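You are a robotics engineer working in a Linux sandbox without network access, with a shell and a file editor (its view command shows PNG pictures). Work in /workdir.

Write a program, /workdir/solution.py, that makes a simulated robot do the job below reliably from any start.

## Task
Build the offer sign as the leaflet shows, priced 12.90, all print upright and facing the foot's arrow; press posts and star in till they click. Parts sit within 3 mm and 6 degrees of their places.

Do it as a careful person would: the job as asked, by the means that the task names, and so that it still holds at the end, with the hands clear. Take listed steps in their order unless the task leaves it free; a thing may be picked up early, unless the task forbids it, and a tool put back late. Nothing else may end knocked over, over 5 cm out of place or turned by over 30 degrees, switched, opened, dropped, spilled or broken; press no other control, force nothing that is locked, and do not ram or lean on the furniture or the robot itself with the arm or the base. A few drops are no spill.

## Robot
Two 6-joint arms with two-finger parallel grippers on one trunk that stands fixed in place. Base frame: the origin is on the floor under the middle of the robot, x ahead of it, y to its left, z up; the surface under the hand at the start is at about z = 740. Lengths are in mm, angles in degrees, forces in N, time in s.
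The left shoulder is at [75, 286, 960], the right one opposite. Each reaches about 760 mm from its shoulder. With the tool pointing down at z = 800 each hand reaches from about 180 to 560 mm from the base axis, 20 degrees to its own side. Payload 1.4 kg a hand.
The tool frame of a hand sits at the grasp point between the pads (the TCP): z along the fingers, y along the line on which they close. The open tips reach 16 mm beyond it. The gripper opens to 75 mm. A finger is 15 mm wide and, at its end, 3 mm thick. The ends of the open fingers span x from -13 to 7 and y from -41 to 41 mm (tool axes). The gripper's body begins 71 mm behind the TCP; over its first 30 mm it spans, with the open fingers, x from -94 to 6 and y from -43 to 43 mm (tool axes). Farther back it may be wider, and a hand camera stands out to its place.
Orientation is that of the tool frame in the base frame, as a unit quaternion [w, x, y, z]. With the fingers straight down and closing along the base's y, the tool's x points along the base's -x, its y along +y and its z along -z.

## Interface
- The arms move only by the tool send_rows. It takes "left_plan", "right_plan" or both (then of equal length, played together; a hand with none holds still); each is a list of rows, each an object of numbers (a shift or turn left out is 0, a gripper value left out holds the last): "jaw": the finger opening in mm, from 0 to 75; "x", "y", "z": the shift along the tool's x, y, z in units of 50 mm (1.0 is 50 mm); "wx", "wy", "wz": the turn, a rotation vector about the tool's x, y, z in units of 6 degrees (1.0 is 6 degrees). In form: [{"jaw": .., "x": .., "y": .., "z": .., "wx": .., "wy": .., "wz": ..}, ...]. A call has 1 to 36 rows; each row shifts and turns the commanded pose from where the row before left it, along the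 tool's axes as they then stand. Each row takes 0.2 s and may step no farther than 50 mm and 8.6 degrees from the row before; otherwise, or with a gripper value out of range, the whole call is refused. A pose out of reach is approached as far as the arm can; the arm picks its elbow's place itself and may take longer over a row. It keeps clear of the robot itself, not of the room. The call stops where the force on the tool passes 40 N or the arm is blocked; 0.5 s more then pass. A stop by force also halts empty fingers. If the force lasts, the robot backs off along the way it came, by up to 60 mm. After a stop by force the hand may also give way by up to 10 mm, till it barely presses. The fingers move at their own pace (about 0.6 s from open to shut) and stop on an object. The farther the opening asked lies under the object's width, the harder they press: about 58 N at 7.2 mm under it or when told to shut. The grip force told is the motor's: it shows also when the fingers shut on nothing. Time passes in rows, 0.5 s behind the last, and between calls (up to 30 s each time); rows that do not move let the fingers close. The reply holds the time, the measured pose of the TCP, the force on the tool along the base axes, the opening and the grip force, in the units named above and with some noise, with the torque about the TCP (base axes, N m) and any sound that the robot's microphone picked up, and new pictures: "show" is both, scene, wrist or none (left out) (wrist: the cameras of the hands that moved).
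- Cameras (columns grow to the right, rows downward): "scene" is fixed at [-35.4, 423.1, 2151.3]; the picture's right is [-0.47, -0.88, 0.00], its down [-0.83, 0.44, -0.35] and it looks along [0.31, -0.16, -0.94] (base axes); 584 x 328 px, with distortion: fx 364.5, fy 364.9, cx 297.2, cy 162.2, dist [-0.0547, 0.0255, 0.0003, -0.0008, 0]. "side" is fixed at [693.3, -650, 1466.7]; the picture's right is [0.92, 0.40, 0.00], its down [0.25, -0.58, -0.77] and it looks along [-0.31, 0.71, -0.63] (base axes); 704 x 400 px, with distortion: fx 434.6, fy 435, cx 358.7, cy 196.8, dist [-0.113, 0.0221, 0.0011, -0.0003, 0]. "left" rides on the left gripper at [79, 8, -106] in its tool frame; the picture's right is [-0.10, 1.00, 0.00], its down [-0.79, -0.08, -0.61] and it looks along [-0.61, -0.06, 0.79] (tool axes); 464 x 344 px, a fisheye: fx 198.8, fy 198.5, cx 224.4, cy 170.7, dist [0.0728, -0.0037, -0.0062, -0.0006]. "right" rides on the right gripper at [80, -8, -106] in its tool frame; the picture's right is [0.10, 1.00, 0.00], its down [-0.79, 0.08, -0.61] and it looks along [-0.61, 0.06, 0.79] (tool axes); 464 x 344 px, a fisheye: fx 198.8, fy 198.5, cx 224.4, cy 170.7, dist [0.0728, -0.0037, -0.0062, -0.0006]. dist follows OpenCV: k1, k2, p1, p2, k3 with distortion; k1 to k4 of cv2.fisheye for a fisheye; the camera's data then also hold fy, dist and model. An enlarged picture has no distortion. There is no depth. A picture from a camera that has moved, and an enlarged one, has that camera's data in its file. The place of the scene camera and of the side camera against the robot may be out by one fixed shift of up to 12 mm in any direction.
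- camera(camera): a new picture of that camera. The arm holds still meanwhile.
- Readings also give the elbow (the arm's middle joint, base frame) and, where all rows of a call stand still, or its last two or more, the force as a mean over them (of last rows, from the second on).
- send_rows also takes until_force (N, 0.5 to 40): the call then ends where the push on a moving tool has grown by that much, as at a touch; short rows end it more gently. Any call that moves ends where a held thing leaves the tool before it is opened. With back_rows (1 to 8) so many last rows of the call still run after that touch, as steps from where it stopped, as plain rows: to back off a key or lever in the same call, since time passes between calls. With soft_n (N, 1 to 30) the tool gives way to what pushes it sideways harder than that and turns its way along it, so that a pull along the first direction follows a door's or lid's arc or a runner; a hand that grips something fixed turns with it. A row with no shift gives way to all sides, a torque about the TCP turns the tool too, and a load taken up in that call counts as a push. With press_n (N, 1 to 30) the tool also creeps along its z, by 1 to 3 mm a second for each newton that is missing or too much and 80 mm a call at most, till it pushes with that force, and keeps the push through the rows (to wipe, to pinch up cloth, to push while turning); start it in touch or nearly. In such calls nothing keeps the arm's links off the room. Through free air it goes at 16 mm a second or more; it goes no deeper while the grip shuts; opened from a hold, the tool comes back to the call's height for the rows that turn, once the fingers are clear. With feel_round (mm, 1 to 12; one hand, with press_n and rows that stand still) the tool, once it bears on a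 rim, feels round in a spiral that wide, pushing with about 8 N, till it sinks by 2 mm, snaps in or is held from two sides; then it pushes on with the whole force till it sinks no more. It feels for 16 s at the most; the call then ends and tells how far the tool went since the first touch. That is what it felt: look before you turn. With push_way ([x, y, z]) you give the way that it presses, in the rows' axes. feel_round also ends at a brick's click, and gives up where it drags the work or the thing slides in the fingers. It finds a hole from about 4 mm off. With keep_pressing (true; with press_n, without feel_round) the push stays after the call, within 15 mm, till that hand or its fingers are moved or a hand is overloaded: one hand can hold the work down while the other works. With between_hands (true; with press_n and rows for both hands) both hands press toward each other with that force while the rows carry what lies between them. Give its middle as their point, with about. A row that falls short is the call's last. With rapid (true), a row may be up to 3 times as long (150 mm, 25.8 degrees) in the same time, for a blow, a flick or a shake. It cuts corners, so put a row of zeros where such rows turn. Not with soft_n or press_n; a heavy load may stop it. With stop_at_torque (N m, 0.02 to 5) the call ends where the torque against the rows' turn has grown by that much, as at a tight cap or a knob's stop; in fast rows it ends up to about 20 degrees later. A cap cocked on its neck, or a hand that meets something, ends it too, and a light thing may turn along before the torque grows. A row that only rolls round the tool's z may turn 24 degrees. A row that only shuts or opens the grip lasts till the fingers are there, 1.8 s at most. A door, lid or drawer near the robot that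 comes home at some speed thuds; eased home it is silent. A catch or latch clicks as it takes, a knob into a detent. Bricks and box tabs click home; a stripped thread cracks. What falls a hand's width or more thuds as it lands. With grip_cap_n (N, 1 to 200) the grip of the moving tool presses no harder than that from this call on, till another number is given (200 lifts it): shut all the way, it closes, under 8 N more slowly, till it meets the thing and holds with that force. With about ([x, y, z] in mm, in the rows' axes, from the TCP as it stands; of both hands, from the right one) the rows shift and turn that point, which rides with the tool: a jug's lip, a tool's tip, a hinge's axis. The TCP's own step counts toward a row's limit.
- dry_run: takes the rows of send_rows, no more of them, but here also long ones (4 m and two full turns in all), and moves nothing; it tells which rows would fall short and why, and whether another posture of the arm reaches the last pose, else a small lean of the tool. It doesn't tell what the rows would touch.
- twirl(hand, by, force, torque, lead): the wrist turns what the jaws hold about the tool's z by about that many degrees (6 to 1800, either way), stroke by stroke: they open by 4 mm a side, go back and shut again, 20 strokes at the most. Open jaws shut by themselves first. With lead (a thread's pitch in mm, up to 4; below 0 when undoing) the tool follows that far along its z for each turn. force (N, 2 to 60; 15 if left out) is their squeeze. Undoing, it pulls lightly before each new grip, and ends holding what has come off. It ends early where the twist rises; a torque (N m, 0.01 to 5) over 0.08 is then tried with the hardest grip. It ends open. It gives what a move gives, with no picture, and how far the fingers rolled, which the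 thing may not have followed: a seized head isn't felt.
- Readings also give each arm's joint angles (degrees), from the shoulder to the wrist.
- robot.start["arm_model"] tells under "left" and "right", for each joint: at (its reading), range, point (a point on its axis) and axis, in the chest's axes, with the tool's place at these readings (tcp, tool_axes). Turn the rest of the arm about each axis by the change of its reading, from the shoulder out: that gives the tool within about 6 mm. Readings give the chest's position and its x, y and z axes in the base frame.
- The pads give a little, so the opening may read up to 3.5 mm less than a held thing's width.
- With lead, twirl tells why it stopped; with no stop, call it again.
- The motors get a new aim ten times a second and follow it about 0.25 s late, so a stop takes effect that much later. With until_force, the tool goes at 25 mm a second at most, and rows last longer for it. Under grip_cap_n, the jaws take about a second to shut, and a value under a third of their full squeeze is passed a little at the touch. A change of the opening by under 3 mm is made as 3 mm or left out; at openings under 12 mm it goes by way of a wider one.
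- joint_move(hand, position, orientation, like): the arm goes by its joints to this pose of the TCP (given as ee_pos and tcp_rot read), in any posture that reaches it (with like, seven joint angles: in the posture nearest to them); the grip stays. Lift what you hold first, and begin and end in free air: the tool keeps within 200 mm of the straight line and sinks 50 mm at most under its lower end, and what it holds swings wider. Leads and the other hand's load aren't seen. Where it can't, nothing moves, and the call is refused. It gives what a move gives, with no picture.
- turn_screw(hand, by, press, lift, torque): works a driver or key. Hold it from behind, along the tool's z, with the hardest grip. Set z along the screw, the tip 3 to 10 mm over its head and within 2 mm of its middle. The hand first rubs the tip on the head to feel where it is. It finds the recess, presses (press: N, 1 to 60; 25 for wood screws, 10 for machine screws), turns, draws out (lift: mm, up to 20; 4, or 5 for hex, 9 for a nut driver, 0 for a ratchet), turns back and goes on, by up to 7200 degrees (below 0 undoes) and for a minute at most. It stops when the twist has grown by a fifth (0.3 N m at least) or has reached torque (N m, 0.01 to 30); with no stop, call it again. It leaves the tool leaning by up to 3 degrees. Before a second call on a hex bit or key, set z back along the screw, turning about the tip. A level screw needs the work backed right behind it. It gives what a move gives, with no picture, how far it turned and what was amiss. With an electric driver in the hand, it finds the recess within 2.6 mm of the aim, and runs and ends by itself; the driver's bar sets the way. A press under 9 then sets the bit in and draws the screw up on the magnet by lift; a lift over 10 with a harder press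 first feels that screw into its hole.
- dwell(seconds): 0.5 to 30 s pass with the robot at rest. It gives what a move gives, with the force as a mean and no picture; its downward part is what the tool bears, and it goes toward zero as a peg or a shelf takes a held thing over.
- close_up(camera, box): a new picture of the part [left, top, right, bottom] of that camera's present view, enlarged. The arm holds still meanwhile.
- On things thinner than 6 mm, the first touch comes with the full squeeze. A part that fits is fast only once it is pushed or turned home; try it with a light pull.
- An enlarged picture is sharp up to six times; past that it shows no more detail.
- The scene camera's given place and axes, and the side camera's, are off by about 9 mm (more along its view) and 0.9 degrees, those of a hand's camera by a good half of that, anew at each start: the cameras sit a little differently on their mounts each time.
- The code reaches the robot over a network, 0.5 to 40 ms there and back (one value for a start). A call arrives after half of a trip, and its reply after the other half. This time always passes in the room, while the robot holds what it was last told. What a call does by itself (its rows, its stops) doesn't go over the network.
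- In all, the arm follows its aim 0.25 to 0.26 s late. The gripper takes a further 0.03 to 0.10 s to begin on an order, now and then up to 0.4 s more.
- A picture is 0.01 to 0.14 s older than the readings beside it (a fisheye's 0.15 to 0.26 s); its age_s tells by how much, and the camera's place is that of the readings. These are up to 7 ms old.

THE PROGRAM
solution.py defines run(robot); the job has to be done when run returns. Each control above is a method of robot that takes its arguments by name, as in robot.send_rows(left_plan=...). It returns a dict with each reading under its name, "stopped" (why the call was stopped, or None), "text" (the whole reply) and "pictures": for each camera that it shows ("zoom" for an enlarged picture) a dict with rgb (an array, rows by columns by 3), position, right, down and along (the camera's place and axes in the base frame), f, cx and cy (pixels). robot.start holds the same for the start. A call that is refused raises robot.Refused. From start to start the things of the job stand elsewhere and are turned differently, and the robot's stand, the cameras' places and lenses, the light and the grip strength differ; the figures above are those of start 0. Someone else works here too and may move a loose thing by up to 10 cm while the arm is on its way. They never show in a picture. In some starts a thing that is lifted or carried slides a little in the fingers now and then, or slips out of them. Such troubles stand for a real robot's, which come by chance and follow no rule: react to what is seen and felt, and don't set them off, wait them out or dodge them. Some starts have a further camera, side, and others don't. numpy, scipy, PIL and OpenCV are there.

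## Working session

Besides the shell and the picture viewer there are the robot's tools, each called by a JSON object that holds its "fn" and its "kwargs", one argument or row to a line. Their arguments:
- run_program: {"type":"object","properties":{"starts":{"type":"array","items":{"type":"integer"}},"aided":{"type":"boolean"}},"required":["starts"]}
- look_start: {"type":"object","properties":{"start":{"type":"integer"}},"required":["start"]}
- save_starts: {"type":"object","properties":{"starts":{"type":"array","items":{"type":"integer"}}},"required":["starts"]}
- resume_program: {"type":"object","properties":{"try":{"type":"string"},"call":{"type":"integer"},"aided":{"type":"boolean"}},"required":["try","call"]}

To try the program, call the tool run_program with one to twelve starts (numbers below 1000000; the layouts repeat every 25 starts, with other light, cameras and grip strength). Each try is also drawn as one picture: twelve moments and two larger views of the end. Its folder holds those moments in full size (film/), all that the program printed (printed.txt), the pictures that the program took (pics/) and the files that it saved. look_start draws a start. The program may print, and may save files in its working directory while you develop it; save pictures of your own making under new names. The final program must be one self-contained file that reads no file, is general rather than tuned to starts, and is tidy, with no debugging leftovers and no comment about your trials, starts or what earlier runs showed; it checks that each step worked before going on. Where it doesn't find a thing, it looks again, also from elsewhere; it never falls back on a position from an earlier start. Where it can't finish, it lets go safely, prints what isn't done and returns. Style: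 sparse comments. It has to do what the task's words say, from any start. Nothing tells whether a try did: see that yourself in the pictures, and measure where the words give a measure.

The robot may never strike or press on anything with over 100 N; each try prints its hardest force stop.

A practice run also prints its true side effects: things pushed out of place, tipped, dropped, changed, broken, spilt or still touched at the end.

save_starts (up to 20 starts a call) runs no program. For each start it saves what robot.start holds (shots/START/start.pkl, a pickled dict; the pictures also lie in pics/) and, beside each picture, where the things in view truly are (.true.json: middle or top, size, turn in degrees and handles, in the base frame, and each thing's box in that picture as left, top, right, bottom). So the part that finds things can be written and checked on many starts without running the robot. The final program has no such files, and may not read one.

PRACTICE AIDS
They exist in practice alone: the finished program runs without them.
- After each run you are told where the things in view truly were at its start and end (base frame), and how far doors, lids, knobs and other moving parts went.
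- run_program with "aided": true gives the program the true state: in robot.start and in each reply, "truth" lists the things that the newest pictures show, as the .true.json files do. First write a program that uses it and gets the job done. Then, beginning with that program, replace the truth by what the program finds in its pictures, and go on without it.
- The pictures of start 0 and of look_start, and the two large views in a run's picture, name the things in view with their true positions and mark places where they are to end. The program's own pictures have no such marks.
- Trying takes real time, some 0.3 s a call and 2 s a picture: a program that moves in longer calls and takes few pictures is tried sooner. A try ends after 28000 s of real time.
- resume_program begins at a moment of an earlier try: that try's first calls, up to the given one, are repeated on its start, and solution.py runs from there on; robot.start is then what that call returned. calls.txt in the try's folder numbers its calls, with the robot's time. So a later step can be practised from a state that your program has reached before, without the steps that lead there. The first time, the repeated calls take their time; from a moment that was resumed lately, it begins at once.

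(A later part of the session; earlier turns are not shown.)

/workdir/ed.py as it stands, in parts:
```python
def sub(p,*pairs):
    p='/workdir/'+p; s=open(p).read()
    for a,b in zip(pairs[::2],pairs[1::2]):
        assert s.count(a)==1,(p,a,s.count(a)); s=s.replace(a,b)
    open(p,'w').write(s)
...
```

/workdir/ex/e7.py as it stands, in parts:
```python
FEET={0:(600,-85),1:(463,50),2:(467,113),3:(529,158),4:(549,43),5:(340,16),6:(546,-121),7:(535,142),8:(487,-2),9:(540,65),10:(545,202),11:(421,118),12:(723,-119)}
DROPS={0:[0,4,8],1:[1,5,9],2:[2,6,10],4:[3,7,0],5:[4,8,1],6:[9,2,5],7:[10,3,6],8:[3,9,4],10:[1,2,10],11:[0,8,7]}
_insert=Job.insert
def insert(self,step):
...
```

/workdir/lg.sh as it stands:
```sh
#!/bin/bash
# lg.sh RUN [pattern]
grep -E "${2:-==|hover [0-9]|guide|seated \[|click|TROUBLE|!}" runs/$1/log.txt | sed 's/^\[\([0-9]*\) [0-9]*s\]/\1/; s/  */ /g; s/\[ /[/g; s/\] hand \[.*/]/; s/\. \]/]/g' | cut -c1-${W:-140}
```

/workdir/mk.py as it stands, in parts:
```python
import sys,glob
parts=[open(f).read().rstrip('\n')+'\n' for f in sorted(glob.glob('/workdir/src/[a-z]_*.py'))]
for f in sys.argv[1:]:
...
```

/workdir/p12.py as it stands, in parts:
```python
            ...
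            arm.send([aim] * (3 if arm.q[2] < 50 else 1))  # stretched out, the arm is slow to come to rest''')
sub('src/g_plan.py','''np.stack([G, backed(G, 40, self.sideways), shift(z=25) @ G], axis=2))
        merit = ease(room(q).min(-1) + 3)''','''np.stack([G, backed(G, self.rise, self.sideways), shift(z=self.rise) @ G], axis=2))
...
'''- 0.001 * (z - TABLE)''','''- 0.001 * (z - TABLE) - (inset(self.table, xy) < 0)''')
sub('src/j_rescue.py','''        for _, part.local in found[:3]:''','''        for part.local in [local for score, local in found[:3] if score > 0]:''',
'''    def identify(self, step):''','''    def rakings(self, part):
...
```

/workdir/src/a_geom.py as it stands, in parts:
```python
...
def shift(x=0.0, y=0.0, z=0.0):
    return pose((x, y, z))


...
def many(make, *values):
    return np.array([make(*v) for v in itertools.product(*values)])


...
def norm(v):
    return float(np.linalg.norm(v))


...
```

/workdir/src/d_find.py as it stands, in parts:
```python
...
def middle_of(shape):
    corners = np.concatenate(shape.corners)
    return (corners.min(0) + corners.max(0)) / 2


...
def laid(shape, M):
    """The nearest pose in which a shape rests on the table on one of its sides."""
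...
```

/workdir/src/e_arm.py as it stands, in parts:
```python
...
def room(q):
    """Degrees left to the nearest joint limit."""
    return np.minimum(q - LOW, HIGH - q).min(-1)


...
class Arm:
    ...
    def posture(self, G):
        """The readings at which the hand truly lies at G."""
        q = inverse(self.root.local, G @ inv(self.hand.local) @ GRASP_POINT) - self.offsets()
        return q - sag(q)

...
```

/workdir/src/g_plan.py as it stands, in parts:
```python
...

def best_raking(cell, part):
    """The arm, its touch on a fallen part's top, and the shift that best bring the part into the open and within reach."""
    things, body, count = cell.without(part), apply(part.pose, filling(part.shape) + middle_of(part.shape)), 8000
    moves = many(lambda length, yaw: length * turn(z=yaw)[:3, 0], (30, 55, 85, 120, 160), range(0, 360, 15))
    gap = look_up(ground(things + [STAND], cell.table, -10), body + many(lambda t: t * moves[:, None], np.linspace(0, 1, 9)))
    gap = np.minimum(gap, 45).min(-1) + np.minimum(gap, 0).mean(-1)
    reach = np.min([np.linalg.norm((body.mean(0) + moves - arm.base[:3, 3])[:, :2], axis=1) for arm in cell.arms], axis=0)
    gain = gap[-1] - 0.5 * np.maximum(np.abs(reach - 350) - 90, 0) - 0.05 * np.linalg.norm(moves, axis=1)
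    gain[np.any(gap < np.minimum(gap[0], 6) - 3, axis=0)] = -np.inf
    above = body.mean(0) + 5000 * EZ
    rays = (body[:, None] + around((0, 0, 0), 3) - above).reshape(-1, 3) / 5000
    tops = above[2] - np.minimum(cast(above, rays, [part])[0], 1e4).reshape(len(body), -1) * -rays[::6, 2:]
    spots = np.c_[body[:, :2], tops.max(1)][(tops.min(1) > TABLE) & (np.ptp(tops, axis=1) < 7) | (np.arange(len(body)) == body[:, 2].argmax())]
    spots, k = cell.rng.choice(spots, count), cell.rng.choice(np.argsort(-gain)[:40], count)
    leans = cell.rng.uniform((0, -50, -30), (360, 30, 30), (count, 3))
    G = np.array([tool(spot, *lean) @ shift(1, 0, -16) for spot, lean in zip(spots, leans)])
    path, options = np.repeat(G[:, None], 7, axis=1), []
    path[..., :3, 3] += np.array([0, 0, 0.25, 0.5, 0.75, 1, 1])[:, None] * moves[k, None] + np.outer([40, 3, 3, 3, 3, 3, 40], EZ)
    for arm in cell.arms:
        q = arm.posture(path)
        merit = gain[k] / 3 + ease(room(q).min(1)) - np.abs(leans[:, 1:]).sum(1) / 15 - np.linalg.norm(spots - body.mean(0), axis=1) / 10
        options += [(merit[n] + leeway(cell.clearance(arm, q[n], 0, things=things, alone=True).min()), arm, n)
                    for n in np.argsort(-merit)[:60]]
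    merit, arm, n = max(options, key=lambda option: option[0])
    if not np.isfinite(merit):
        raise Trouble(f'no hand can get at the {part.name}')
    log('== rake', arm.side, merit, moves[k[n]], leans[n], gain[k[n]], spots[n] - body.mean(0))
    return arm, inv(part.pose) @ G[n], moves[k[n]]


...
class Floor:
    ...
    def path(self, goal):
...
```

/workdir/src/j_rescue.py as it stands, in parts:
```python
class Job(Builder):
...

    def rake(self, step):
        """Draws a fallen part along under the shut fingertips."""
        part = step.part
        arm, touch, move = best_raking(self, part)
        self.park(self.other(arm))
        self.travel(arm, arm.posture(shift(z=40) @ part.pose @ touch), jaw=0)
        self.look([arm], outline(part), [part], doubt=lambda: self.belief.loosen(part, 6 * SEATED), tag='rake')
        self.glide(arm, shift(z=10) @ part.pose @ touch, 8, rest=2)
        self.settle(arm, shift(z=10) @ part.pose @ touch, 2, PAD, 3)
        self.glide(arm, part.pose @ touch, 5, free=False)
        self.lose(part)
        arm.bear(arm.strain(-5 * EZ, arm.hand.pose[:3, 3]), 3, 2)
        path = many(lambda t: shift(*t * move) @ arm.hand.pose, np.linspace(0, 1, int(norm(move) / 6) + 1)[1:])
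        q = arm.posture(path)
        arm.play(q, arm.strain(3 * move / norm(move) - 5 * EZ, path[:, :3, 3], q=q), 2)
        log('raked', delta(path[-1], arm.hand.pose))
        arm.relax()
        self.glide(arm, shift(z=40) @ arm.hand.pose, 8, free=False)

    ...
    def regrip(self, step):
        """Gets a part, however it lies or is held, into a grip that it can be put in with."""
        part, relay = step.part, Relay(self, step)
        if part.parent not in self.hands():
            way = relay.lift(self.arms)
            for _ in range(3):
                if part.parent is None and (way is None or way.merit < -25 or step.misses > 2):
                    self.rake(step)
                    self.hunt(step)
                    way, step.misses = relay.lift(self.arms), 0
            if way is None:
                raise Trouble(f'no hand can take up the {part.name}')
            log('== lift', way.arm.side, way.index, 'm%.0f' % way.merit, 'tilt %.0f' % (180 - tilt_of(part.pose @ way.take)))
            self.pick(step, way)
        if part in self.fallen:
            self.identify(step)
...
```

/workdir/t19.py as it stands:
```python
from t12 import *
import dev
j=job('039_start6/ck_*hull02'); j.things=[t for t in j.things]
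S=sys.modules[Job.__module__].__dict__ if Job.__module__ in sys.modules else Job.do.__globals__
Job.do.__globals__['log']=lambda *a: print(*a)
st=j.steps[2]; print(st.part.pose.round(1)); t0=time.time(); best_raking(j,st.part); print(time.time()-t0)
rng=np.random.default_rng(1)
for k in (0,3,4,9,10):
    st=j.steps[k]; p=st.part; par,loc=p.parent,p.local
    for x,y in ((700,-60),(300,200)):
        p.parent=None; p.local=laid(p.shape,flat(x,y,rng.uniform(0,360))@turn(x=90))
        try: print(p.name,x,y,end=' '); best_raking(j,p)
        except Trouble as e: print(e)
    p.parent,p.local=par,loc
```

```bash
cd /workdir; python3 - <<'EOF'
from ed import *
sub('src/g_plan.py','def best_raking(cell, part):','def best_raking(cell, part, holds):',
'''    reach = np.min([np.linalg.norm((body.mean(0) + moves - arm.base[:3, 3])[:, :2], axis=1) for arm in cell.arms], axis=0)
    gain = gap[-1] - 0.5 * np.maximum(np.abs(reach - 350) - 90, 0) - 0.05 * np.linalg.norm(moves, axis=1)
''','''    takes = np.array([G for G in laid(part.shape, part.pose) @ holds if G[2, 2] < -0.8])
    takes = many(lambda move: shift(*move) @ takes, moves)
    reach = np.min([np.linalg.norm((body.mean(0) + moves - arm.base[:3, 3])[:, :2], axis=1) for arm in cell.arms], axis=0)
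    gain = gap[-1] + 3 * np.max([np.minimum(room(arm.posture(takes)), 10).max(1) for arm in cell.arms], axis=0)
    gain -= 0.2 * np.maximum(reach - 480, 0) + 0.05 * np.linalg.norm(moves, axis=1)
''','cell.rng.uniform((0, -50, -30), (360, 30, 30), (count, 3))','cell.rng.uniform((0, -45, -45), (360, 48, 45), (count, 3))','middle_of(part.shape)), 8000','middle_of(part.shape)), 16000')
sub('src/j_rescue.py','def rake(self, step):','def rake(self, part, holds):','''        part = step.part
        arm, touch, move = best_raking(self, part)''','''        arm, touch, move = best_raking(self, part, holds)''','self.rake(step)','self.rake(part, relay.holds)')
sub('t19.py','best_raking(j,st.part)','best_raking(j,st.part,np.r_[st.kind.grips,st.kind.spare])','best_raking(j,p)','best_raking(j,p,np.r_[st.kind.grips,st.kind.spare])')
EOF
python3 t19.py | tail -12 | cut -c1-150; cat >> ex/e7.py <<'EOF'
EOF
python3 - <<'EOF'
import sys; sys.path.insert(0,'/workdir')
from ed import *
sub('ex/e7.py','DROPS={0:[0,4,8],1:[1,5,9],2:[2,6,10],4:[3,7,0],5:[4,8,1],6:[9,2,5],7:[10,3,6],8:[3,9,4],10:[1,2,10],11:[0,8,7]}',
'DROPS={0:[0,3,8],2:[3,10],4:[3,7,10],5:[2,9],6:[2,5],7:[3,8,10],10:[1,2,10],11:[0,8,7]}')
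EOF
python3 mk.py src/dbg.py ex/e7.py
```

```text
== rake left 21.562520344823294 [ 38.89 -38.89   0.  ] [ 53.29  -1.55 -11.63] 34.70453792027786 [ 8.77 -6.55  2.68]
1.3308205604553223
post 700 -60 == rake right 8.269508654396741 [-160.    0.    0.] [106.82  15.89 -44.97] 15.57952335117816 [  0.15 -47.07  12.33]
post 300 200 == rake left 15.058515630690836 [138.56 -80.     0.  ] [307.74   4.52  10.73] 17.966066551208495 [ 1.6  14.54 12.33]
price cassette 700 -60 == rake right 20.37603716346618 [ -80.   -138.56    0.  ] [310.25  20.58  38.58] 47.067950861087546 [-24.63 -19.9   11.53]
price cassette 300 200 == rake left 8.8425767076161 [160.   0.   0.] [342.19  10.87  -8.7 ] 0.6965107509068069 [ 4.42  5.96 11.53]
tile 700 -60 == rake right 10.944105146718863 [-84.85 -84.85   0.  ] [ 85.13  42.46 -36.81] 43.30154145061465 [-11.69  12.22   5.54]
tile 300 200 == rake left 17.76666556642757 [73.61 42.5   0.  ] [11.85  2.36  2.91] 23.692857142857143 [-16.82   1.8    5.54]
top rail 700 -60 == rake right 19.19784486012768 [-85.   0.   0.] [293.5  -15.36  43.94] 38.958140521300805 [-6.32  9.8  14.17]
top rail 300 200 no hand can get at the top rail
star 700 -60 == rake right -5.320948968792944 [-82.1 -22.    0. ] [283.76 -13.66  43.17] -25.20047254392423 [20.8  -1.46  5.36]
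star 300 200 == rake left 17.4139749901686 [82.1 22.   0. ] [51.52 -2.78 -2.32] 23.72142857142857 [-20.4    4.31   5.36]
```

{"fn": "run_program", "kwargs": {
  "starts": [0,2,3,4,6,7,8,10],
  "aided": true
}}

```text
start 0: the program ran to its end; ended at 1947 s after 1083 calls; force stops 0; side effects: none; picture: runs/040_start0/film.png
truly, at the start (base frame, mm): sign foot middle [600.0, -85.0, 757.0], turned -161.0 degrees; name slat middle [457.0, 279.0, 769.0], turned -62.0 degrees; header slat middle [506.0, 306.0, 769.0], turned -62.0 degrees; price cassette middle [270.0, 434.0, 778.0], turned -92.0 degrees; figure nine tile middle [259.0, -129.0, 780.0], turned -76.0 degrees; figure one tile middle [293.0, -265.0, 780.0], turned -76.0 degrees; figure zero tile middle [321.0, -113.0, 780.0], turned -76.0 degrees; figure two tile middle [338.0, -181.0, 780.0], turned -76.0 degrees; top rail middle [384.0, 67.0, 749.0], turned -12.0 degrees; sign post middle [521.0, -327.0, 846.0], turned -121.0 degrees; sign post middle [563.0, -258.0, 846.0], turned -121.0 degrees; sale star middle [409.0, 253.0, 788.0], turned -62.0 degrees; figure five tile middle [276.0, -197.0, 780.0], turned -76.0 degrees; figure seven tile middle [355.0, -249.0, 780.0], turned -76.0 degrees; tile block middle [307.0, -189.0, 751.0], turned -76.0 degrees; post block middle [542.0, -292.0, 757.0], turned -121.0 degrees
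truly, at the end (base frame, mm): sign foot middle [340.0, 42.0, 757.0], turned -151.0 degrees; name slat middle [340.0, 43.0, 795.0], turned -151.0 degrees; header slat middle [340.0, 42.0, 913.0], turned -151.0 degrees; price cassette middle [341.0, 42.0, 854.0], turned -151.0 degrees; figure nine tile middle [321.0, 31.0, 856.0], turned -151.0 degrees; figure one tile middle [400.0, 74.0, 856.0], turned -152.0 degrees; figure zero tile middle [283.0, 11.0, 856.0], turned -151.0 degrees; figure two tile middle [362.0, 54.0, 856.0], turned -151.0 degrees; top rail middle [339.0, 43.0, 945.0], turned 29.0 degrees; sign post middle [433.0, 94.0, 851.0], turned -151.0 degrees; sign post middle [247.0, -9.0, 851.0], turned -151.0 degrees; sale star middle [339.0, 43.0, 983.0], turned -152.0 degrees; end cap middle [299.0, -632.0, 751.0], turned -178.0 degrees
[188 370s] DROP post [359.3 -60.4 960.4]
[438 816s] DROP price cassette [350.7 299.7 868.3]
[780 1368s] DROP header slat [498.  146.1 997.1]
solution.py:1615: RuntimeWarning: invalid value encountered in arccos
  merit = ease(room(q).min(1) + 1) + self.sound + np.maximum(self.values[arm], -90) / 3 - 0.05 * np.arccos(-G[:, 2, 2]) / DEG
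[1073 1922s] DONE

start 2: the program ran to its end; ended at 1689 s after 957 calls; force stops 0; side effects: none; picture: runs/040_start2/film.png
truly, at the start (base frame, mm): sign foot middle [467.0, 113.0, 757.0], turned 90.0 degrees; name slat middle [504.0, 426.0, 769.0], turned -100.0 degrees; header slat middle [558.0, 416.0, 769.0], turned -100.0 degrees; price cassette middle [357.0, 371.0, 778.0], turned -90.0 degrees; figure nine tile middle [443.0, -175.0, 780.0], turned -77.0 degrees; figure one tile middle [475.0, -311.0, 780.0], turned -77.0 degrees; figure zero tile middle [505.0, -160.0, 780.0], turned -77.0 degrees; figure two tile middle [521.0, -228.0, 780.0], turned -77.0 degrees; top rail middle [331.0, 98.0, 749.0], turned 79.0 degrees; sign post middle [669.0, -281.0, 846.0], turned -89.0 degrees; sign post middle [668.0, -201.0, 846.0], turned -89.0 degrees; sale star middle [449.0, 435.0, 788.0], turned -100.0 degrees; end cap middle [349.0, -632.0, 751.0], turned -178.0 degrees; end cap middle [409.0, -632.0, 751.0], turned -178.0 degrees; figure five tile middle [459.0, -243.0, 780.0], turned -77.0 degrees; figure seven tile middle [537.0, -296.0, 780.0], turned -77.0 degrees
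truly, at the end (base frame, mm): sign foot middle [345.0, 57.0, 757.0], turned 91.0 degrees; name slat middle [345.0, 57.0, 795.0], turned 91.0 degrees; header slat middle [345.0, 57.0, 913.0], turned 91.0 degrees; price cassette middle [345.0, 57.0, 854.0], turned 91.0 degrees; figure nine tile middle [345.0, 81.0, 856.0], turned 91.0 degrees; figure one tile middle [346.0, -9.0, 856.0], turned 91.0 degrees; figure zero tile middle [344.0, 124.0, 856.0], turned 91.0 degrees; figure two tile middle [345.0, 33.0, 856.0], turned 91.0 degrees; top rail middle [345.0, 57.0, 945.0], turned 91.0 degrees; sign post middle [347.0, -49.0, 851.0], turned -89.0 degrees; sign post middle [344.0, 163.0, 851.0], turned -89.0 degrees; sale star middle [345.0, 57.0, 983.0], turned 91.0 degrees
[392 724s] DROP price cassette [365.6 230.8 969.2]
[817 1450s] DROP star [460.  325.9 892.6]
[948 1669s] DONE

start 3: the program ran to its end; ended at 974 s after 534 calls; force stops 0; side effects: none; picture: runs/040_start3/film.png
truly, at the start (base frame, mm): sign foot middle [529.0, 158.0, 757.0], turned -24.0 degrees; name slat middle [547.0, 434.0, 769.0], turned -70.0 degrees; header slat middle [598.0, 452.0, 769.0], turned -70.0 degrees; price cassette middle [378.0, 407.0, 778.0], turned -76.0 degrees; figure nine tile middle [400.0, -184.0, 780.0], turned -79.0 degrees; figure one tile middle [427.0, -322.0, 780.0], turned -79.0 degrees; figure zero tile middle [463.0, -172.0, 780.0], turned -79.0 degrees; figure two tile middle [476.0, -241.0, 780.0], turned -79.0 degrees; top rail middle [637.0, -144.0, 749.0], turned -106.0 degrees; sign post middle [737.0, -314.0, 846.0], turned -99.0 degrees; sign post middle [749.0, -235.0, 846.0], turned -99.0 degrees;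 sale star middle [495.0, 415.0, 788.0], turned -70.0 degrees; figure five tile middle [413.0, -253.0, 780.0], turned -79.0 degrees; tile block middle [445.0, -247.0, 751.0], turned -79.0 degrees; figure seven tile middle [490.0, -309.0, 780.0], turned -79.0 degrees
truly, at the end (base frame, mm): sign foot middle [448.0, 22.0, 757.0], turned -19.0 degrees; name slat middle [547.0, 434.0, 769.0], turned -70.0 degrees; header slat middle [598.0, 452.0, 769.0], turned -70.0 degrees; price cassette middle [378.0, 407.0, 778.0], turned -76.0 degrees; figure nine tile middle [400.0, -184.0, 780.0], turned -79.0 degrees; figure one tile middle [427.0, -322.0, 780.0], turned -79.0 degrees; figure zero tile middle [463.0, -172.0, 780.0], turned -79.0 degrees; figure two tile middle [476.0, -241.0, 780.0], turned -79.0 degrees; top rail middle [637.0, -144.0, 749.0], turned -106.0 degrees; sign post middle [737.0, -314.0, 846.0], turned -99.0 degrees; sign post middle [548.0, -11.0, 852.0], turned -19.0 degrees; sale star middle [495.0, 415.0, 788.0], turned -70.0 degrees
[523 949s] GAVE UP the post does not go home

start 4: the program ran to its end; ended at 1664 s after 906 calls; force stops 0; side effects: sign nine on the floor; picture: runs/040_start4/film.png
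truly, at the start (base frame, mm): sign foot middle [549.0, 43.0, 757.0], turned 147.0 degrees; name slat middle [468.0, 427.0, 769.0], turned -79.0 degrees; header slat middle [522.0, 437.0, 769.0], turned -79.0 degrees; price cassette middle [287.0, 373.0, 778.0], turned -87.0 degrees; figure nine tile middle [423.0, -150.0, 780.0], turned -88.0 degrees; figure one tile middle [428.0, -290.0, 780.0], turned -88.0 degrees; figure zero tile middle [487.0, -147.0, 780.0], turned -88.0 degrees; figure two tile middle [490.0, -217.0, 780.0], turned -88.0 degrees; top rail middle [293.0, -24.0, 749.0], turned 81.0 degrees; sign post middle [662.0, -312.0, 846.0], turned -57.0 degrees; sign post middle [618.0, -244.0, 846.0], turned -57.0 degrees; sale star middle [414.0, 416.0, 788.0], turned -79.0 degrees; end cap middle [349.0, -632.0, 751.0], turned -178.0 degrees; end cap middle [409.0, -632.0, 751.0], turned -178.0 degrees; figure seven tile middle [492.0, -287.0, 780.0], turned -88.0 degrees; figure five tile middle [426.0, -220.0, 780.0], turned -88.0 degrees
truly, at the end (base frame, mm): sign foot middle [435.0, 34.0, 757.0], turned 160.0 degrees; name slat middle [435.0, 34.0, 795.0], turned 160.0 degrees; header slat middle [522.0, 437.0, 769.0], turned -79.0 degrees; price cassette middle [435.0, 34.0, 854.0], turned 160.0 degrees; figure nine tile middle [395.0, -98.0, 2.0], turned -25.0 degrees; figure one tile middle [498.0, 12.0, 856.0], turned 160.0 degrees; figure zero tile middle [373.0, 57.0, 856.0], turned 160.0 degrees; figure two tile middle [459.0, 28.0, 856.0], turned 160.0 degrees; top rail middle [463.0, 224.0, 749.0], turned -180.0 degrees; sign post middle [335.0, 70.0, 851.0], turned -19.0 degrees; sign post middle [534.0, -2.0, 851.0],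 turned -19.0 degrees; sale star middle [419.0, 417.0, 788.0], turned -79.0 degrees
[298 542s] DROP price cassette [384.4 306.5 869.5]
[679 1184s] DROP tile [415.4 -71.2 915.9]
[902 1658s] GAVE UP the tile has fallen and is not to be found

start 6: the program ran to its end; ended at 1495 s after 749 calls; force stops 0; side effects: sign zero on the floor; picture: runs/040_start6/film.png
truly, at the start (base frame, mm): sign foot middle [546.0, -121.0, 757.0], turned 163.0 degrees; name slat middle [554.0, 270.0, 769.0], turned -94.0 degrees; header slat middle [609.0, 267.0, 769.0], turned -94.0 degrees; price cassette middle [436.0, 280.0, 778.0], turned -95.0 degrees; figure nine tile middle [425.0, -261.0, 780.0], turned -92.0 degrees; figure one tile middle [419.0, -401.0, 780.0], turned -92.0 degrees; figure zero tile middle [488.0, -264.0, 780.0], turned -92.0 degrees; figure two tile middle [485.0, -334.0, 780.0], turned -92.0 degrees; top rail middle [526.0, 63.0, 749.0], turned 8.0 degrees; sign post middle [643.0, -470.0, 846.0], turned -129.0 degrees; sign post middle [693.0, -408.0, 846.0], turned -129.0 degrees; sale star middle [499.0, 274.0, 788.0], turned -94.0 degrees; figure five tile middle [422.0, -331.0, 780.0], turned -92.0 degrees; figure seven tile middle [482.0, -404.0, 780.0], turned -92.0 degrees; slat block middle [554.0, 270.0, 750.0], turned -94.0 degrees; tile block middle [454.0, -332.0, 751.0], turned -92.0 degrees
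truly, at the end (base frame, mm): sign foot middle [442.0, 22.0, 757.0], turned -72.0 degrees; name slat middle [442.0, 22.0, 795.0], turned -72.0 degrees; header slat middle [609.0, 267.0, 769.0], turned -94.0 degrees; price cassette middle [442.0, 22.0, 854.0], turned -72.0 degrees; figure nine tile middle [425.0, -261.0, 780.0], turned -92.0 degrees; figure one tile middle [421.0, 85.0, 856.0], turned -72.0 degrees; figure zero tile middle [269.0, -44.0, 2.0], turned 104.0 degrees; figure two tile middle [486.0, -334.0, 780.0], turned -92.0 degrees; top rail middle [561.0, 467.0, 749.0], turned 0.0 degrees; sign post middle [410.0, 123.0, 851.0], turned -71.0 degrees; sign post middle [474.0, -78.0, 851.0], turned -72.0 degrees; sale star middle [499.0, 274.0, 788.0], turned -94.0 degrees
[291 541s] DROP name slat [547.  249.9 868.7]
[485 910s] DROP tile [368.  -55.  954.7]
[745 1489s] GAVE UP the tile has fallen and is not to be found

start 7: the program ran to its end; ended at 1648 s after 927 calls; force stops 0; side effects: none; picture: runs/040_start7/film.png
truly, at the start (base frame, mm): sign foot middle [535.0, 142.0, 757.0], turned 51.0 degrees; name slat middle [539.0, 424.0, 769.0], turned -107.0 degrees; header slat middle [592.0, 408.0, 769.0], turned -107.0 degrees; price cassette middle [385.0, 451.0, 778.0], turned -85.0 degrees; figure nine tile middle [384.0, -116.0, 780.0], turned -93.0 degrees; figure one tile middle [376.0, -256.0, 780.0], turned -93.0 degrees; figure zero tile middle [448.0, -120.0, 780.0], turned -93.0 degrees; figure two tile middle [444.0, -190.0, 780.0], turned -93.0 degrees; top rail middle [340.0, 186.0, 749.0], turned -96.0 degrees; sign post middle [596.0, -130.0, 846.0], turned -71.0 degrees; sign post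 middle [569.0, -54.0, 846.0], turned -71.0 degrees; sale star middle [487.0, 440.0, 788.0], turned -107.0 degrees; end cap middle [349.0, -582.0, 751.0], turned -178.0 degrees; figure seven tile middle [440.0, -260.0, 780.0], turned -93.0 degrees; end cap middle [409.0, -582.0, 751.0], turned -178.0 degrees; figure five tile middle [380.0, -186.0, 780.0], turned -93.0 degrees
truly, at the end (base frame, mm): sign foot middle [392.0, 59.0, 757.0], turned 156.0 degrees; name slat middle [392.0, 59.0, 795.0], turned 156.0 degrees; header slat middle [392.0, 59.0, 913.0], turned 156.0 degrees; price cassette middle [392.0, 58.0, 854.0], turned 156.0 degrees; figure nine tile middle [370.0, 68.0, 856.0], turned 156.0 degrees; figure one tile middle [453.0, 32.0, 856.0], turned 156.0 degrees; figure zero tile middle [331.0, 85.0, 856.0], turned 156.0 degrees; figure two tile middle [414.0, 48.0, 856.0], turned 156.0 degrees; top rail middle [392.0, 58.0, 945.0], turned -24.0 degrees; sign post middle [489.0, 16.0, 851.0], turned -24.0 degrees; sign post middle [295.0, 102.0, 851.0], turned -24.0 degrees; sale star middle [392.0, 58.0, 984.0], turned 156.0 degrees
[250 468s] DROP price cassette [453.2 275.9 919.9]
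[606 1065s] DROP header slat [ 404.5  231.  1014.1]
[782 1368s] DROP star [457.1 317.1 903.3]
[916 1624s] GAVE UP the right arm was stopped: out of reach

start 8: the program ran to its end; ended at 980 s after 545 calls; force stops 0; side effects: none; picture: runs/040_start8/film.png
truly, at the start (base frame, mm): sign foot middle [487.0, -2.0, 757.0], turned 169.0 degrees; name slat middle [461.0, 335.0, 769.0], turned -84.0 degrees; header slat middle [515.0, 341.0, 769.0], turned -84.0 degrees; price cassette middle [346.0, 300.0, 778.0], turned -89.0 degrees; figure nine tile middle [342.0, -193.0, 780.0], turned -101.0 degrees; figure one tile middle [315.0, -331.0, 780.0], turned -101.0 degrees; figure zero tile middle [405.0, -205.0, 780.0], turned -101.0 degrees; figure two tile middle [391.0, -274.0, 780.0], turned -101.0 degrees; top rail middle [281.0, 301.0, 749.0], turned 95.0 degrees; sign post middle [568.0, -335.0, 846.0], turned -90.0 degrees; sign post middle [568.0, -255.0, 846.0], turned -90.0 degrees; sale star middle [406.0, 329.0, 788.0], turned -84.0 degrees; figure five tile middle [329.0, -262.0, 780.0], turned -101.0 degrees; tile block middle [360.0, -268.0, 751.0], turned -101.0 degrees; figure seven tile middle [378.0, -343.0, 780.0], turned -101.0 degrees; post block middle [568.0, -295.0, 757.0], turned -90.0 degrees
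truly, at the end (base frame, mm): sign foot middle [423.0, 64.0, 757.0], turned 161.0 degrees; name slat middle [423.0, 64.0, 795.0], turned 161.0 degrees; header slat middle [423.0, 64.0, 913.0], turned 161.0 degrees; price cassette middle [423.0, 64.0, 854.0], turned 161.0 degrees; figure nine tile middle [401.0, 71.0, 856.0], turned 161.0 degrees; figure one tile middle [486.0, 42.0, 856.0], turned 161.0 degrees; figure zero tile middle [361.0, 85.0, 856.0], turned 161.0 degrees; figure two tile middle [447.0, 56.0, 856.0], turned 161.0 degrees; top rail middle [423.0, 65.0, 945.0], turned -19.0 degrees; sign post middle [523.0, 30.0, 851.0], turned -19.0 degrees; sign post middle [323.0, 98.0, 851.0], turned -18.0 degrees; sale star middle [423.0, 65.0, 983.0], turned 162.0 degrees
[537 959s] DONE

start 10: the program ran to its end; ended at 513 s after 266 calls; force stops 0; side effects: none; picture: runs/040_start10/film.png
truly, at the start (base frame, mm): sign foot middle [545.0, 202.0, 757.0], turned 86.0 degrees; name slat middle [387.0, 280.0, 769.0], turned -92.0 degrees; header slat middle [442.0, 278.0, 769.0], turned -92.0 degrees; price cassette middle [278.0, 302.0, 778.0], turned -89.0 degrees; figure nine tile middle [295.0, -160.0, 780.0], turned -78.0 degrees; figure one tile middle [324.0, -297.0, 780.0], turned -78.0 degrees; figure zero tile middle [357.0, -146.0, 780.0], turned -78.0 degrees; figure two tile middle [372.0, -215.0, 780.0], turned -78.0 degrees; top rail middle [496.0, -155.0, 749.0], turned 77.0 degrees; sign post middle [623.0, -336.0, 846.0], turned -102.0 degrees; sign post middle [640.0, -258.0, 846.0], turned -102.0 degrees; sale star middle [332.0, 282.0, 788.0], turned -92.0 degrees; figure five tile middle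 [309.0, -228.0, 780.0], turned -78.0 degrees; tile block middle [341.0, -222.0, 751.0], turned -78.0 degrees; slat block middle [387.0, 280.0, 750.0], turned -92.0 degrees; figure seven tile middle [387.0, -283.0, 780.0], turned -78.0 degrees
truly, at the end (base frame, mm): sign foot middle [416.0, 59.0, 757.0], turned 2.0 degrees; name slat middle [387.0, 280.0, 769.0], turned -92.0 degrees; header slat middle [442.0, 278.0, 769.0], turned -92.0 degrees; price cassette middle [278.0, 302.0, 778.0], turned -89.0 degrees; figure nine tile middle [295.0, -160.0, 780.0], turned -78.0 degrees; figure one tile middle [324.0, -297.0, 780.0], turned -78.0 degrees; figure zero tile middle [357.0, -146.0, 780.0], turned -78.0 degrees; figure two tile middle [372.0, -215.0, 780.0], turned -78.0 degrees; top rail middle [496.0, -155.0, 749.0], turned 77.0 degrees; sign post middle [579.0, -183.0, 838.0], turned -72.0 degrees; sign post middle [521.0, 64.0, 851.0], turned 2.0 degrees; sale star middle [332.0, 282.0, 788.0], turned -92.0 degrees
[187 370s] DROP post [ 584.5 -192.9  959.4]
[262 506s] GAVE UP no hand can get at the post
```

```bash
cd /workdir; cp -r src src_040
W=130 ./lg.sh 040_start3 '==|foot goal|TROUBLE|!|press|tug|seated \[' | head -60
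```

```text
67 foot goal [435. 15. -20.]
97 foot goal [435. 15. -20.]
114 foot goal [435. 15. -20.]
135 foot goal [435. 15. -20.]
152 foot goal [435. 15. -20.]
169 foot goal None
169 == post right m22 x0 z120 yaw90 p58 r0 s0 [1. 1.]
205 press 8 [0. 3. 2.1 6.2 3.1 0] False
211 seated [0.1 0.2 0.2 -0.2 0.7 0.4] [0.1 0.2 0.2 -0.2 0.7 0.4]
211 == post left m11 x0 z145 yaw-0 p30 r0 s0 [-1. -1.]
230 press 8 [0. 3.1 1.9 3.8 0.4 0.1] False
231 press 13 [0. 5.1 3.1 6.3 0.7 0.1] False
237 seated [-0.1 0.3 0.6 -0.3 0.4 0.4] [-0.1 0.3 0.6 -0.3 0.4 0.4]
237 == post left m15 x0 z145 yaw-0 p30 r0 s0 [-1. -1.]
255 press 8 [0. 3.1 1.9 3.8 0.5 0] False
256 press 13 [0. 5.1 3.1 6.3 0.8 0.1] False
263 seated [-0.2 0.1 0.4 -0.5 0.4 -0.1] [-0.2 0.1 0.4 -0.5 0.4 -0.1]
263 TROUBLE the post does not go home
276 == post left m20 x0 z145 yaw-0 p30 r0 s0 [-1. -1.]
293 press 8 [0. 3.1 1.9 3.8 0.6 0] False
294 press 13 [0. 5.1 3.1 6.2 0.8 0.1] False
300 seated [-0.2 -0. 0.4 -0.5 0.6 0.3] [-0.2 -0. 0.4 -0.5 0.6 0.3]
300 == post left m10 x0 z145 yaw-0 p30 r0 s0 [-1. -1.]
316 press 8 [0. 3.1 1.9 3.9 0.5 0] False
317 press 13 [0. 5.1 3.1 6.4 0.8 0.1] False
323 seated [-0.2 0. 0.6 -0.5 0.2 0.2] [-0.2 0. 0.6 -0.5 0.2 0.2]
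323 == post left m19 x0 z145 yaw-0 p30 r0 s0 [-1. -1.]
340 press 8 [0. 3.1 1.9 3.8 0.5 0] False
341 press 13 [0. 5.1 3.1 6.4 0.8 0.1] False
347 seated [-0. -0. 0.6 -0.4 0.3 -0] [-0. -0. 0.6 -0.4 0.3 -0]
347 TROUBLE the post does not go home
361 == post left m20 x0 z145 yaw-0 p30 r0 s0 [-1. -1.]
377 press 8 [0. 3.1 1.9 3.8 0.5 0] False
378 press 13 [0. 5.1 3.1 6.2 0.7 0.1] False
385 seated [-0.3 0.2 0.5 -0.4 0.2 -0] [-0.3 0.2 0.5 -0.4 0.2 -0]
385 == post left m18 x0 z145 yaw-0 p30 r0 s0 [-1. -1.]
402 press 8 [0. 3.1 1.9 3.7 0.4 0.1] False
403 press 13 [0. 5.1 3.1 6.2 0.6 0.1] False
409 seated [-0.2 0.1 0.6 -0.5 0.2 -0.1] [-0.2 0.1 0.6 -0.5 0.2 -0.1]
409 == post left m19 x0 z145 yaw-0 p30 r0 s0 [-1. -1.]
428 press 8 [0. 3.1 1.9 3.8 0.5 0] False
429 press 13 [0. 5.1 3.1 6.2 0.7 0.1] False
435 seated [-0.2 0.1 0.4 -0.3 0.2 -0.2] [-0.2 0.1 0.4 -0.3 0.2 -0.2]
435 TROUBLE the post does not go home
448 == post left m21 x0 z145 yaw-0 p30 r0 s0 [-1. -1.]
465 press 8 [0. 3.1 1.9 3.8 0.6 0] False
466 press 13 [0. 5.1 3.1 6.3 0.9 0.1] False
472 seated [0. 0.1 0.4 -0.4 0.3 0] [0. 0.1 0.4 -0.4 0.3 0]
472 == post left m18 x0 z145 yaw-0 p30 r0 s0 [-1. -1.]
490 press 8 [0. 3.1 1.9 3.9 0.6 0] False
491 press 13 [0. 5.1 3.1 6.4 0.8 0.1] False
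497 seated [-0.1 0.2 0.5 -0.4 0.2 -0] [-0.1 0.2 0.5 -0.4 0.2 -0]
497 == post left m19 x0 z145 yaw-0 p30 r0 s0 [-1. -1.]
516 press 8 [0. 3.1 1.9 3.8 0.5 0] False
517 press 13 [0. 5.1 3.1 6.3 0.8 0.1] False
523 seated [0.1 0.1 0.6 -0.5 0.2 0] [0.1 0.1 0.6 -0.5 0.2 0]
523 TROUBLE the post does not go home
```

```bash
cd /workdir; for s in 4 6 10; do echo S$s; W=140 ./lg.sh 040_start$s 'DROP|== lift|== pass|== rake|raked|TROUBLE|hunt|found [-0-9]|holds|thud|left the' | tail -n +1 | awk '/DROP (tile|post)/{f=1} f' | head -14; done; echo S7; W=140 ./lg.sh 040_start7 '==|TROUBLE|!|press|tug|seated \[' | tail -14
```

```text
S4
679 DROP tile [415.4 -71.2 915.9]
680 ! send_rows None ['heard: thud']
681 ! send_rows None ['heard: thud']
682 TROUBLE dropped on purpose
722 hunt tile ['0.33', '0.28', '-0.00', '-0.00'] place -0.70
740 found 0.43 0.01 [785. 242.3 759.5] up [-10. 0.7 -0.1] true []
756 found 0.44 0.01 [824.3 265.8 744.2] up [0.2 10. 0.1] true []
756 TROUBLE the tile has fallen and is not to be found
794 hunt tile ['0.33', '0.33', '-0.00', '-0.00'] place -0.70
811 found 0.43 0.00 [787.5 246.3 759.2] up [10. -0.7 -0.1] true []
828 found 0.45 0.01 [778.6 245.2 758.4] up [-10. -0.6 0.1] true []
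828 TROUBLE the tile has fallen and is not to be found
866 hunt tile ['0.33', '0.33', '-0.00', '-0.00'] place -0.70
884 found 0.43 0.00 [786.2 240.3 758.9] up [-10. 0.6 0] true []
S6
485 DROP tile [368. -55. 954.7]
486 ! send_rows None ['heard: thud']
487 ! send_rows None ['heard: thud']
488 TROUBLE dropped on purpose
528 hunt tile ['0.34', '0.34', '-0.00', '-0.00'] place -0.68
546 found 0.41 0.00 [788. 14.5 759.4] up [10. -0.6 0] true []
564 found 0.44 0.00 [787.8 15.5 759.2] up [10. 0.8 -0] true []
564 TROUBLE the tile has fallen and is not to be found
603 hunt tile ['0.34', '0.34', '0.26', '-0.00'] place -0.68
621 found 0.40 0.02 [831.6 26.6 743.5] up [-0. -10. 0.1] true []
639 found 0.43 0.00 [786.7 15. 758.4] up [-9.9 -1.1 -0.1] true []
656 found 0.42 0.00 [839.5 38.3 742.8] up [0.1 -10. -0] true []
656 TROUBLE the tile has fallen and is not to be found
694 hunt tile ['0.35', '0.35', '0.26', '-0.08'] place -0.69
S10
187 DROP post [584.5 -192.9 959.4]
190 TROUBLE dropped on purpose
230 hunt post ['0.44', '0.44', '0.43', '-0.21'] place -0.44
248 found 0.56 0.40 [804.1 169.6 751.3] up [-0.7 -10. 0.1] true []
248 TROUBLE no hand can get at the post
255 TROUBLE no hand can get at the post
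262 TROUBLE no hand can get at the post
S7
746 seated [-0.4 -0.3 -0.2 0.2 0.2 0.1] [-0.4 -0.3 -0.2 0.2 0.2 0.1]
746 == star left m27 x0 z52 yaw180 p20 r0 s0 [1. -1.]
753 TROUBLE the star is not where it was
764 == star left m27 x0 z52 yaw180 p20 r0 s0 [1. -1.]
785 TROUBLE dropped on purpose
839 == lift left 57 m7 tilt 0
850 == pass right 25 m34
859 TROUBLE the star is not where it was
874 == pass right 25 m38
892 == star right m20 x0 z52 yaw180 p60 r0 s0 [-1. 1.]
911 press 8 [0. 2.6 1.5 0.6 -6.1 -0.1] False
912 press 13 [0. 4.2 2.4 1. -9.8 -0.1] False
916 ! send_rows None ['right hand out of reach, approached as far as the arm can: row 18 (row 18: the arm would meet the other arm; short by
916 TROUBLE the right arm was stopped: out of reach
```

```bash
cd /workdir; ls; wc -l src/*
```

```text
an1.py
an2.py
an3.py
an4.py
an5.py
ck.py
dev.py
ed.py
ex
lay.py
lg.sh
meas.py
meas2.py
meas3.py
mk.py
mock.py
mont.py
p1.py
p10.py
p11.py
p12.py
p2.py
p3.py
p4.py
p5.py
p6.py
p7.py
p8.py
p9.py
pics
plot.py
runs
shots
solution.py
src
src_037
src_040
start0
t.py
t10.py
t11.py
t12.py
t13.py
t14.py
t15.py
t16.py
t17.py
t18.py
t19.py
t2.py
t3.py
t4.py
t5.py
t6.py
t7.py
t8.py
t9.py
v
   120 src/a_geom.py
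   172 src/b_shapes.py
   282 src/c_fit.py
   246 src/d_find.py
    81 src/dbg.py
   259 src/e_arm.py
    38 src/exp0.py
   270 src/f_cell.py
   529 src/g_plan.py
   155 src/h_job.py
   387 src/i_build.py
   257 src/j_rescue.py
    42 src/kin0.py
  2838 total
```

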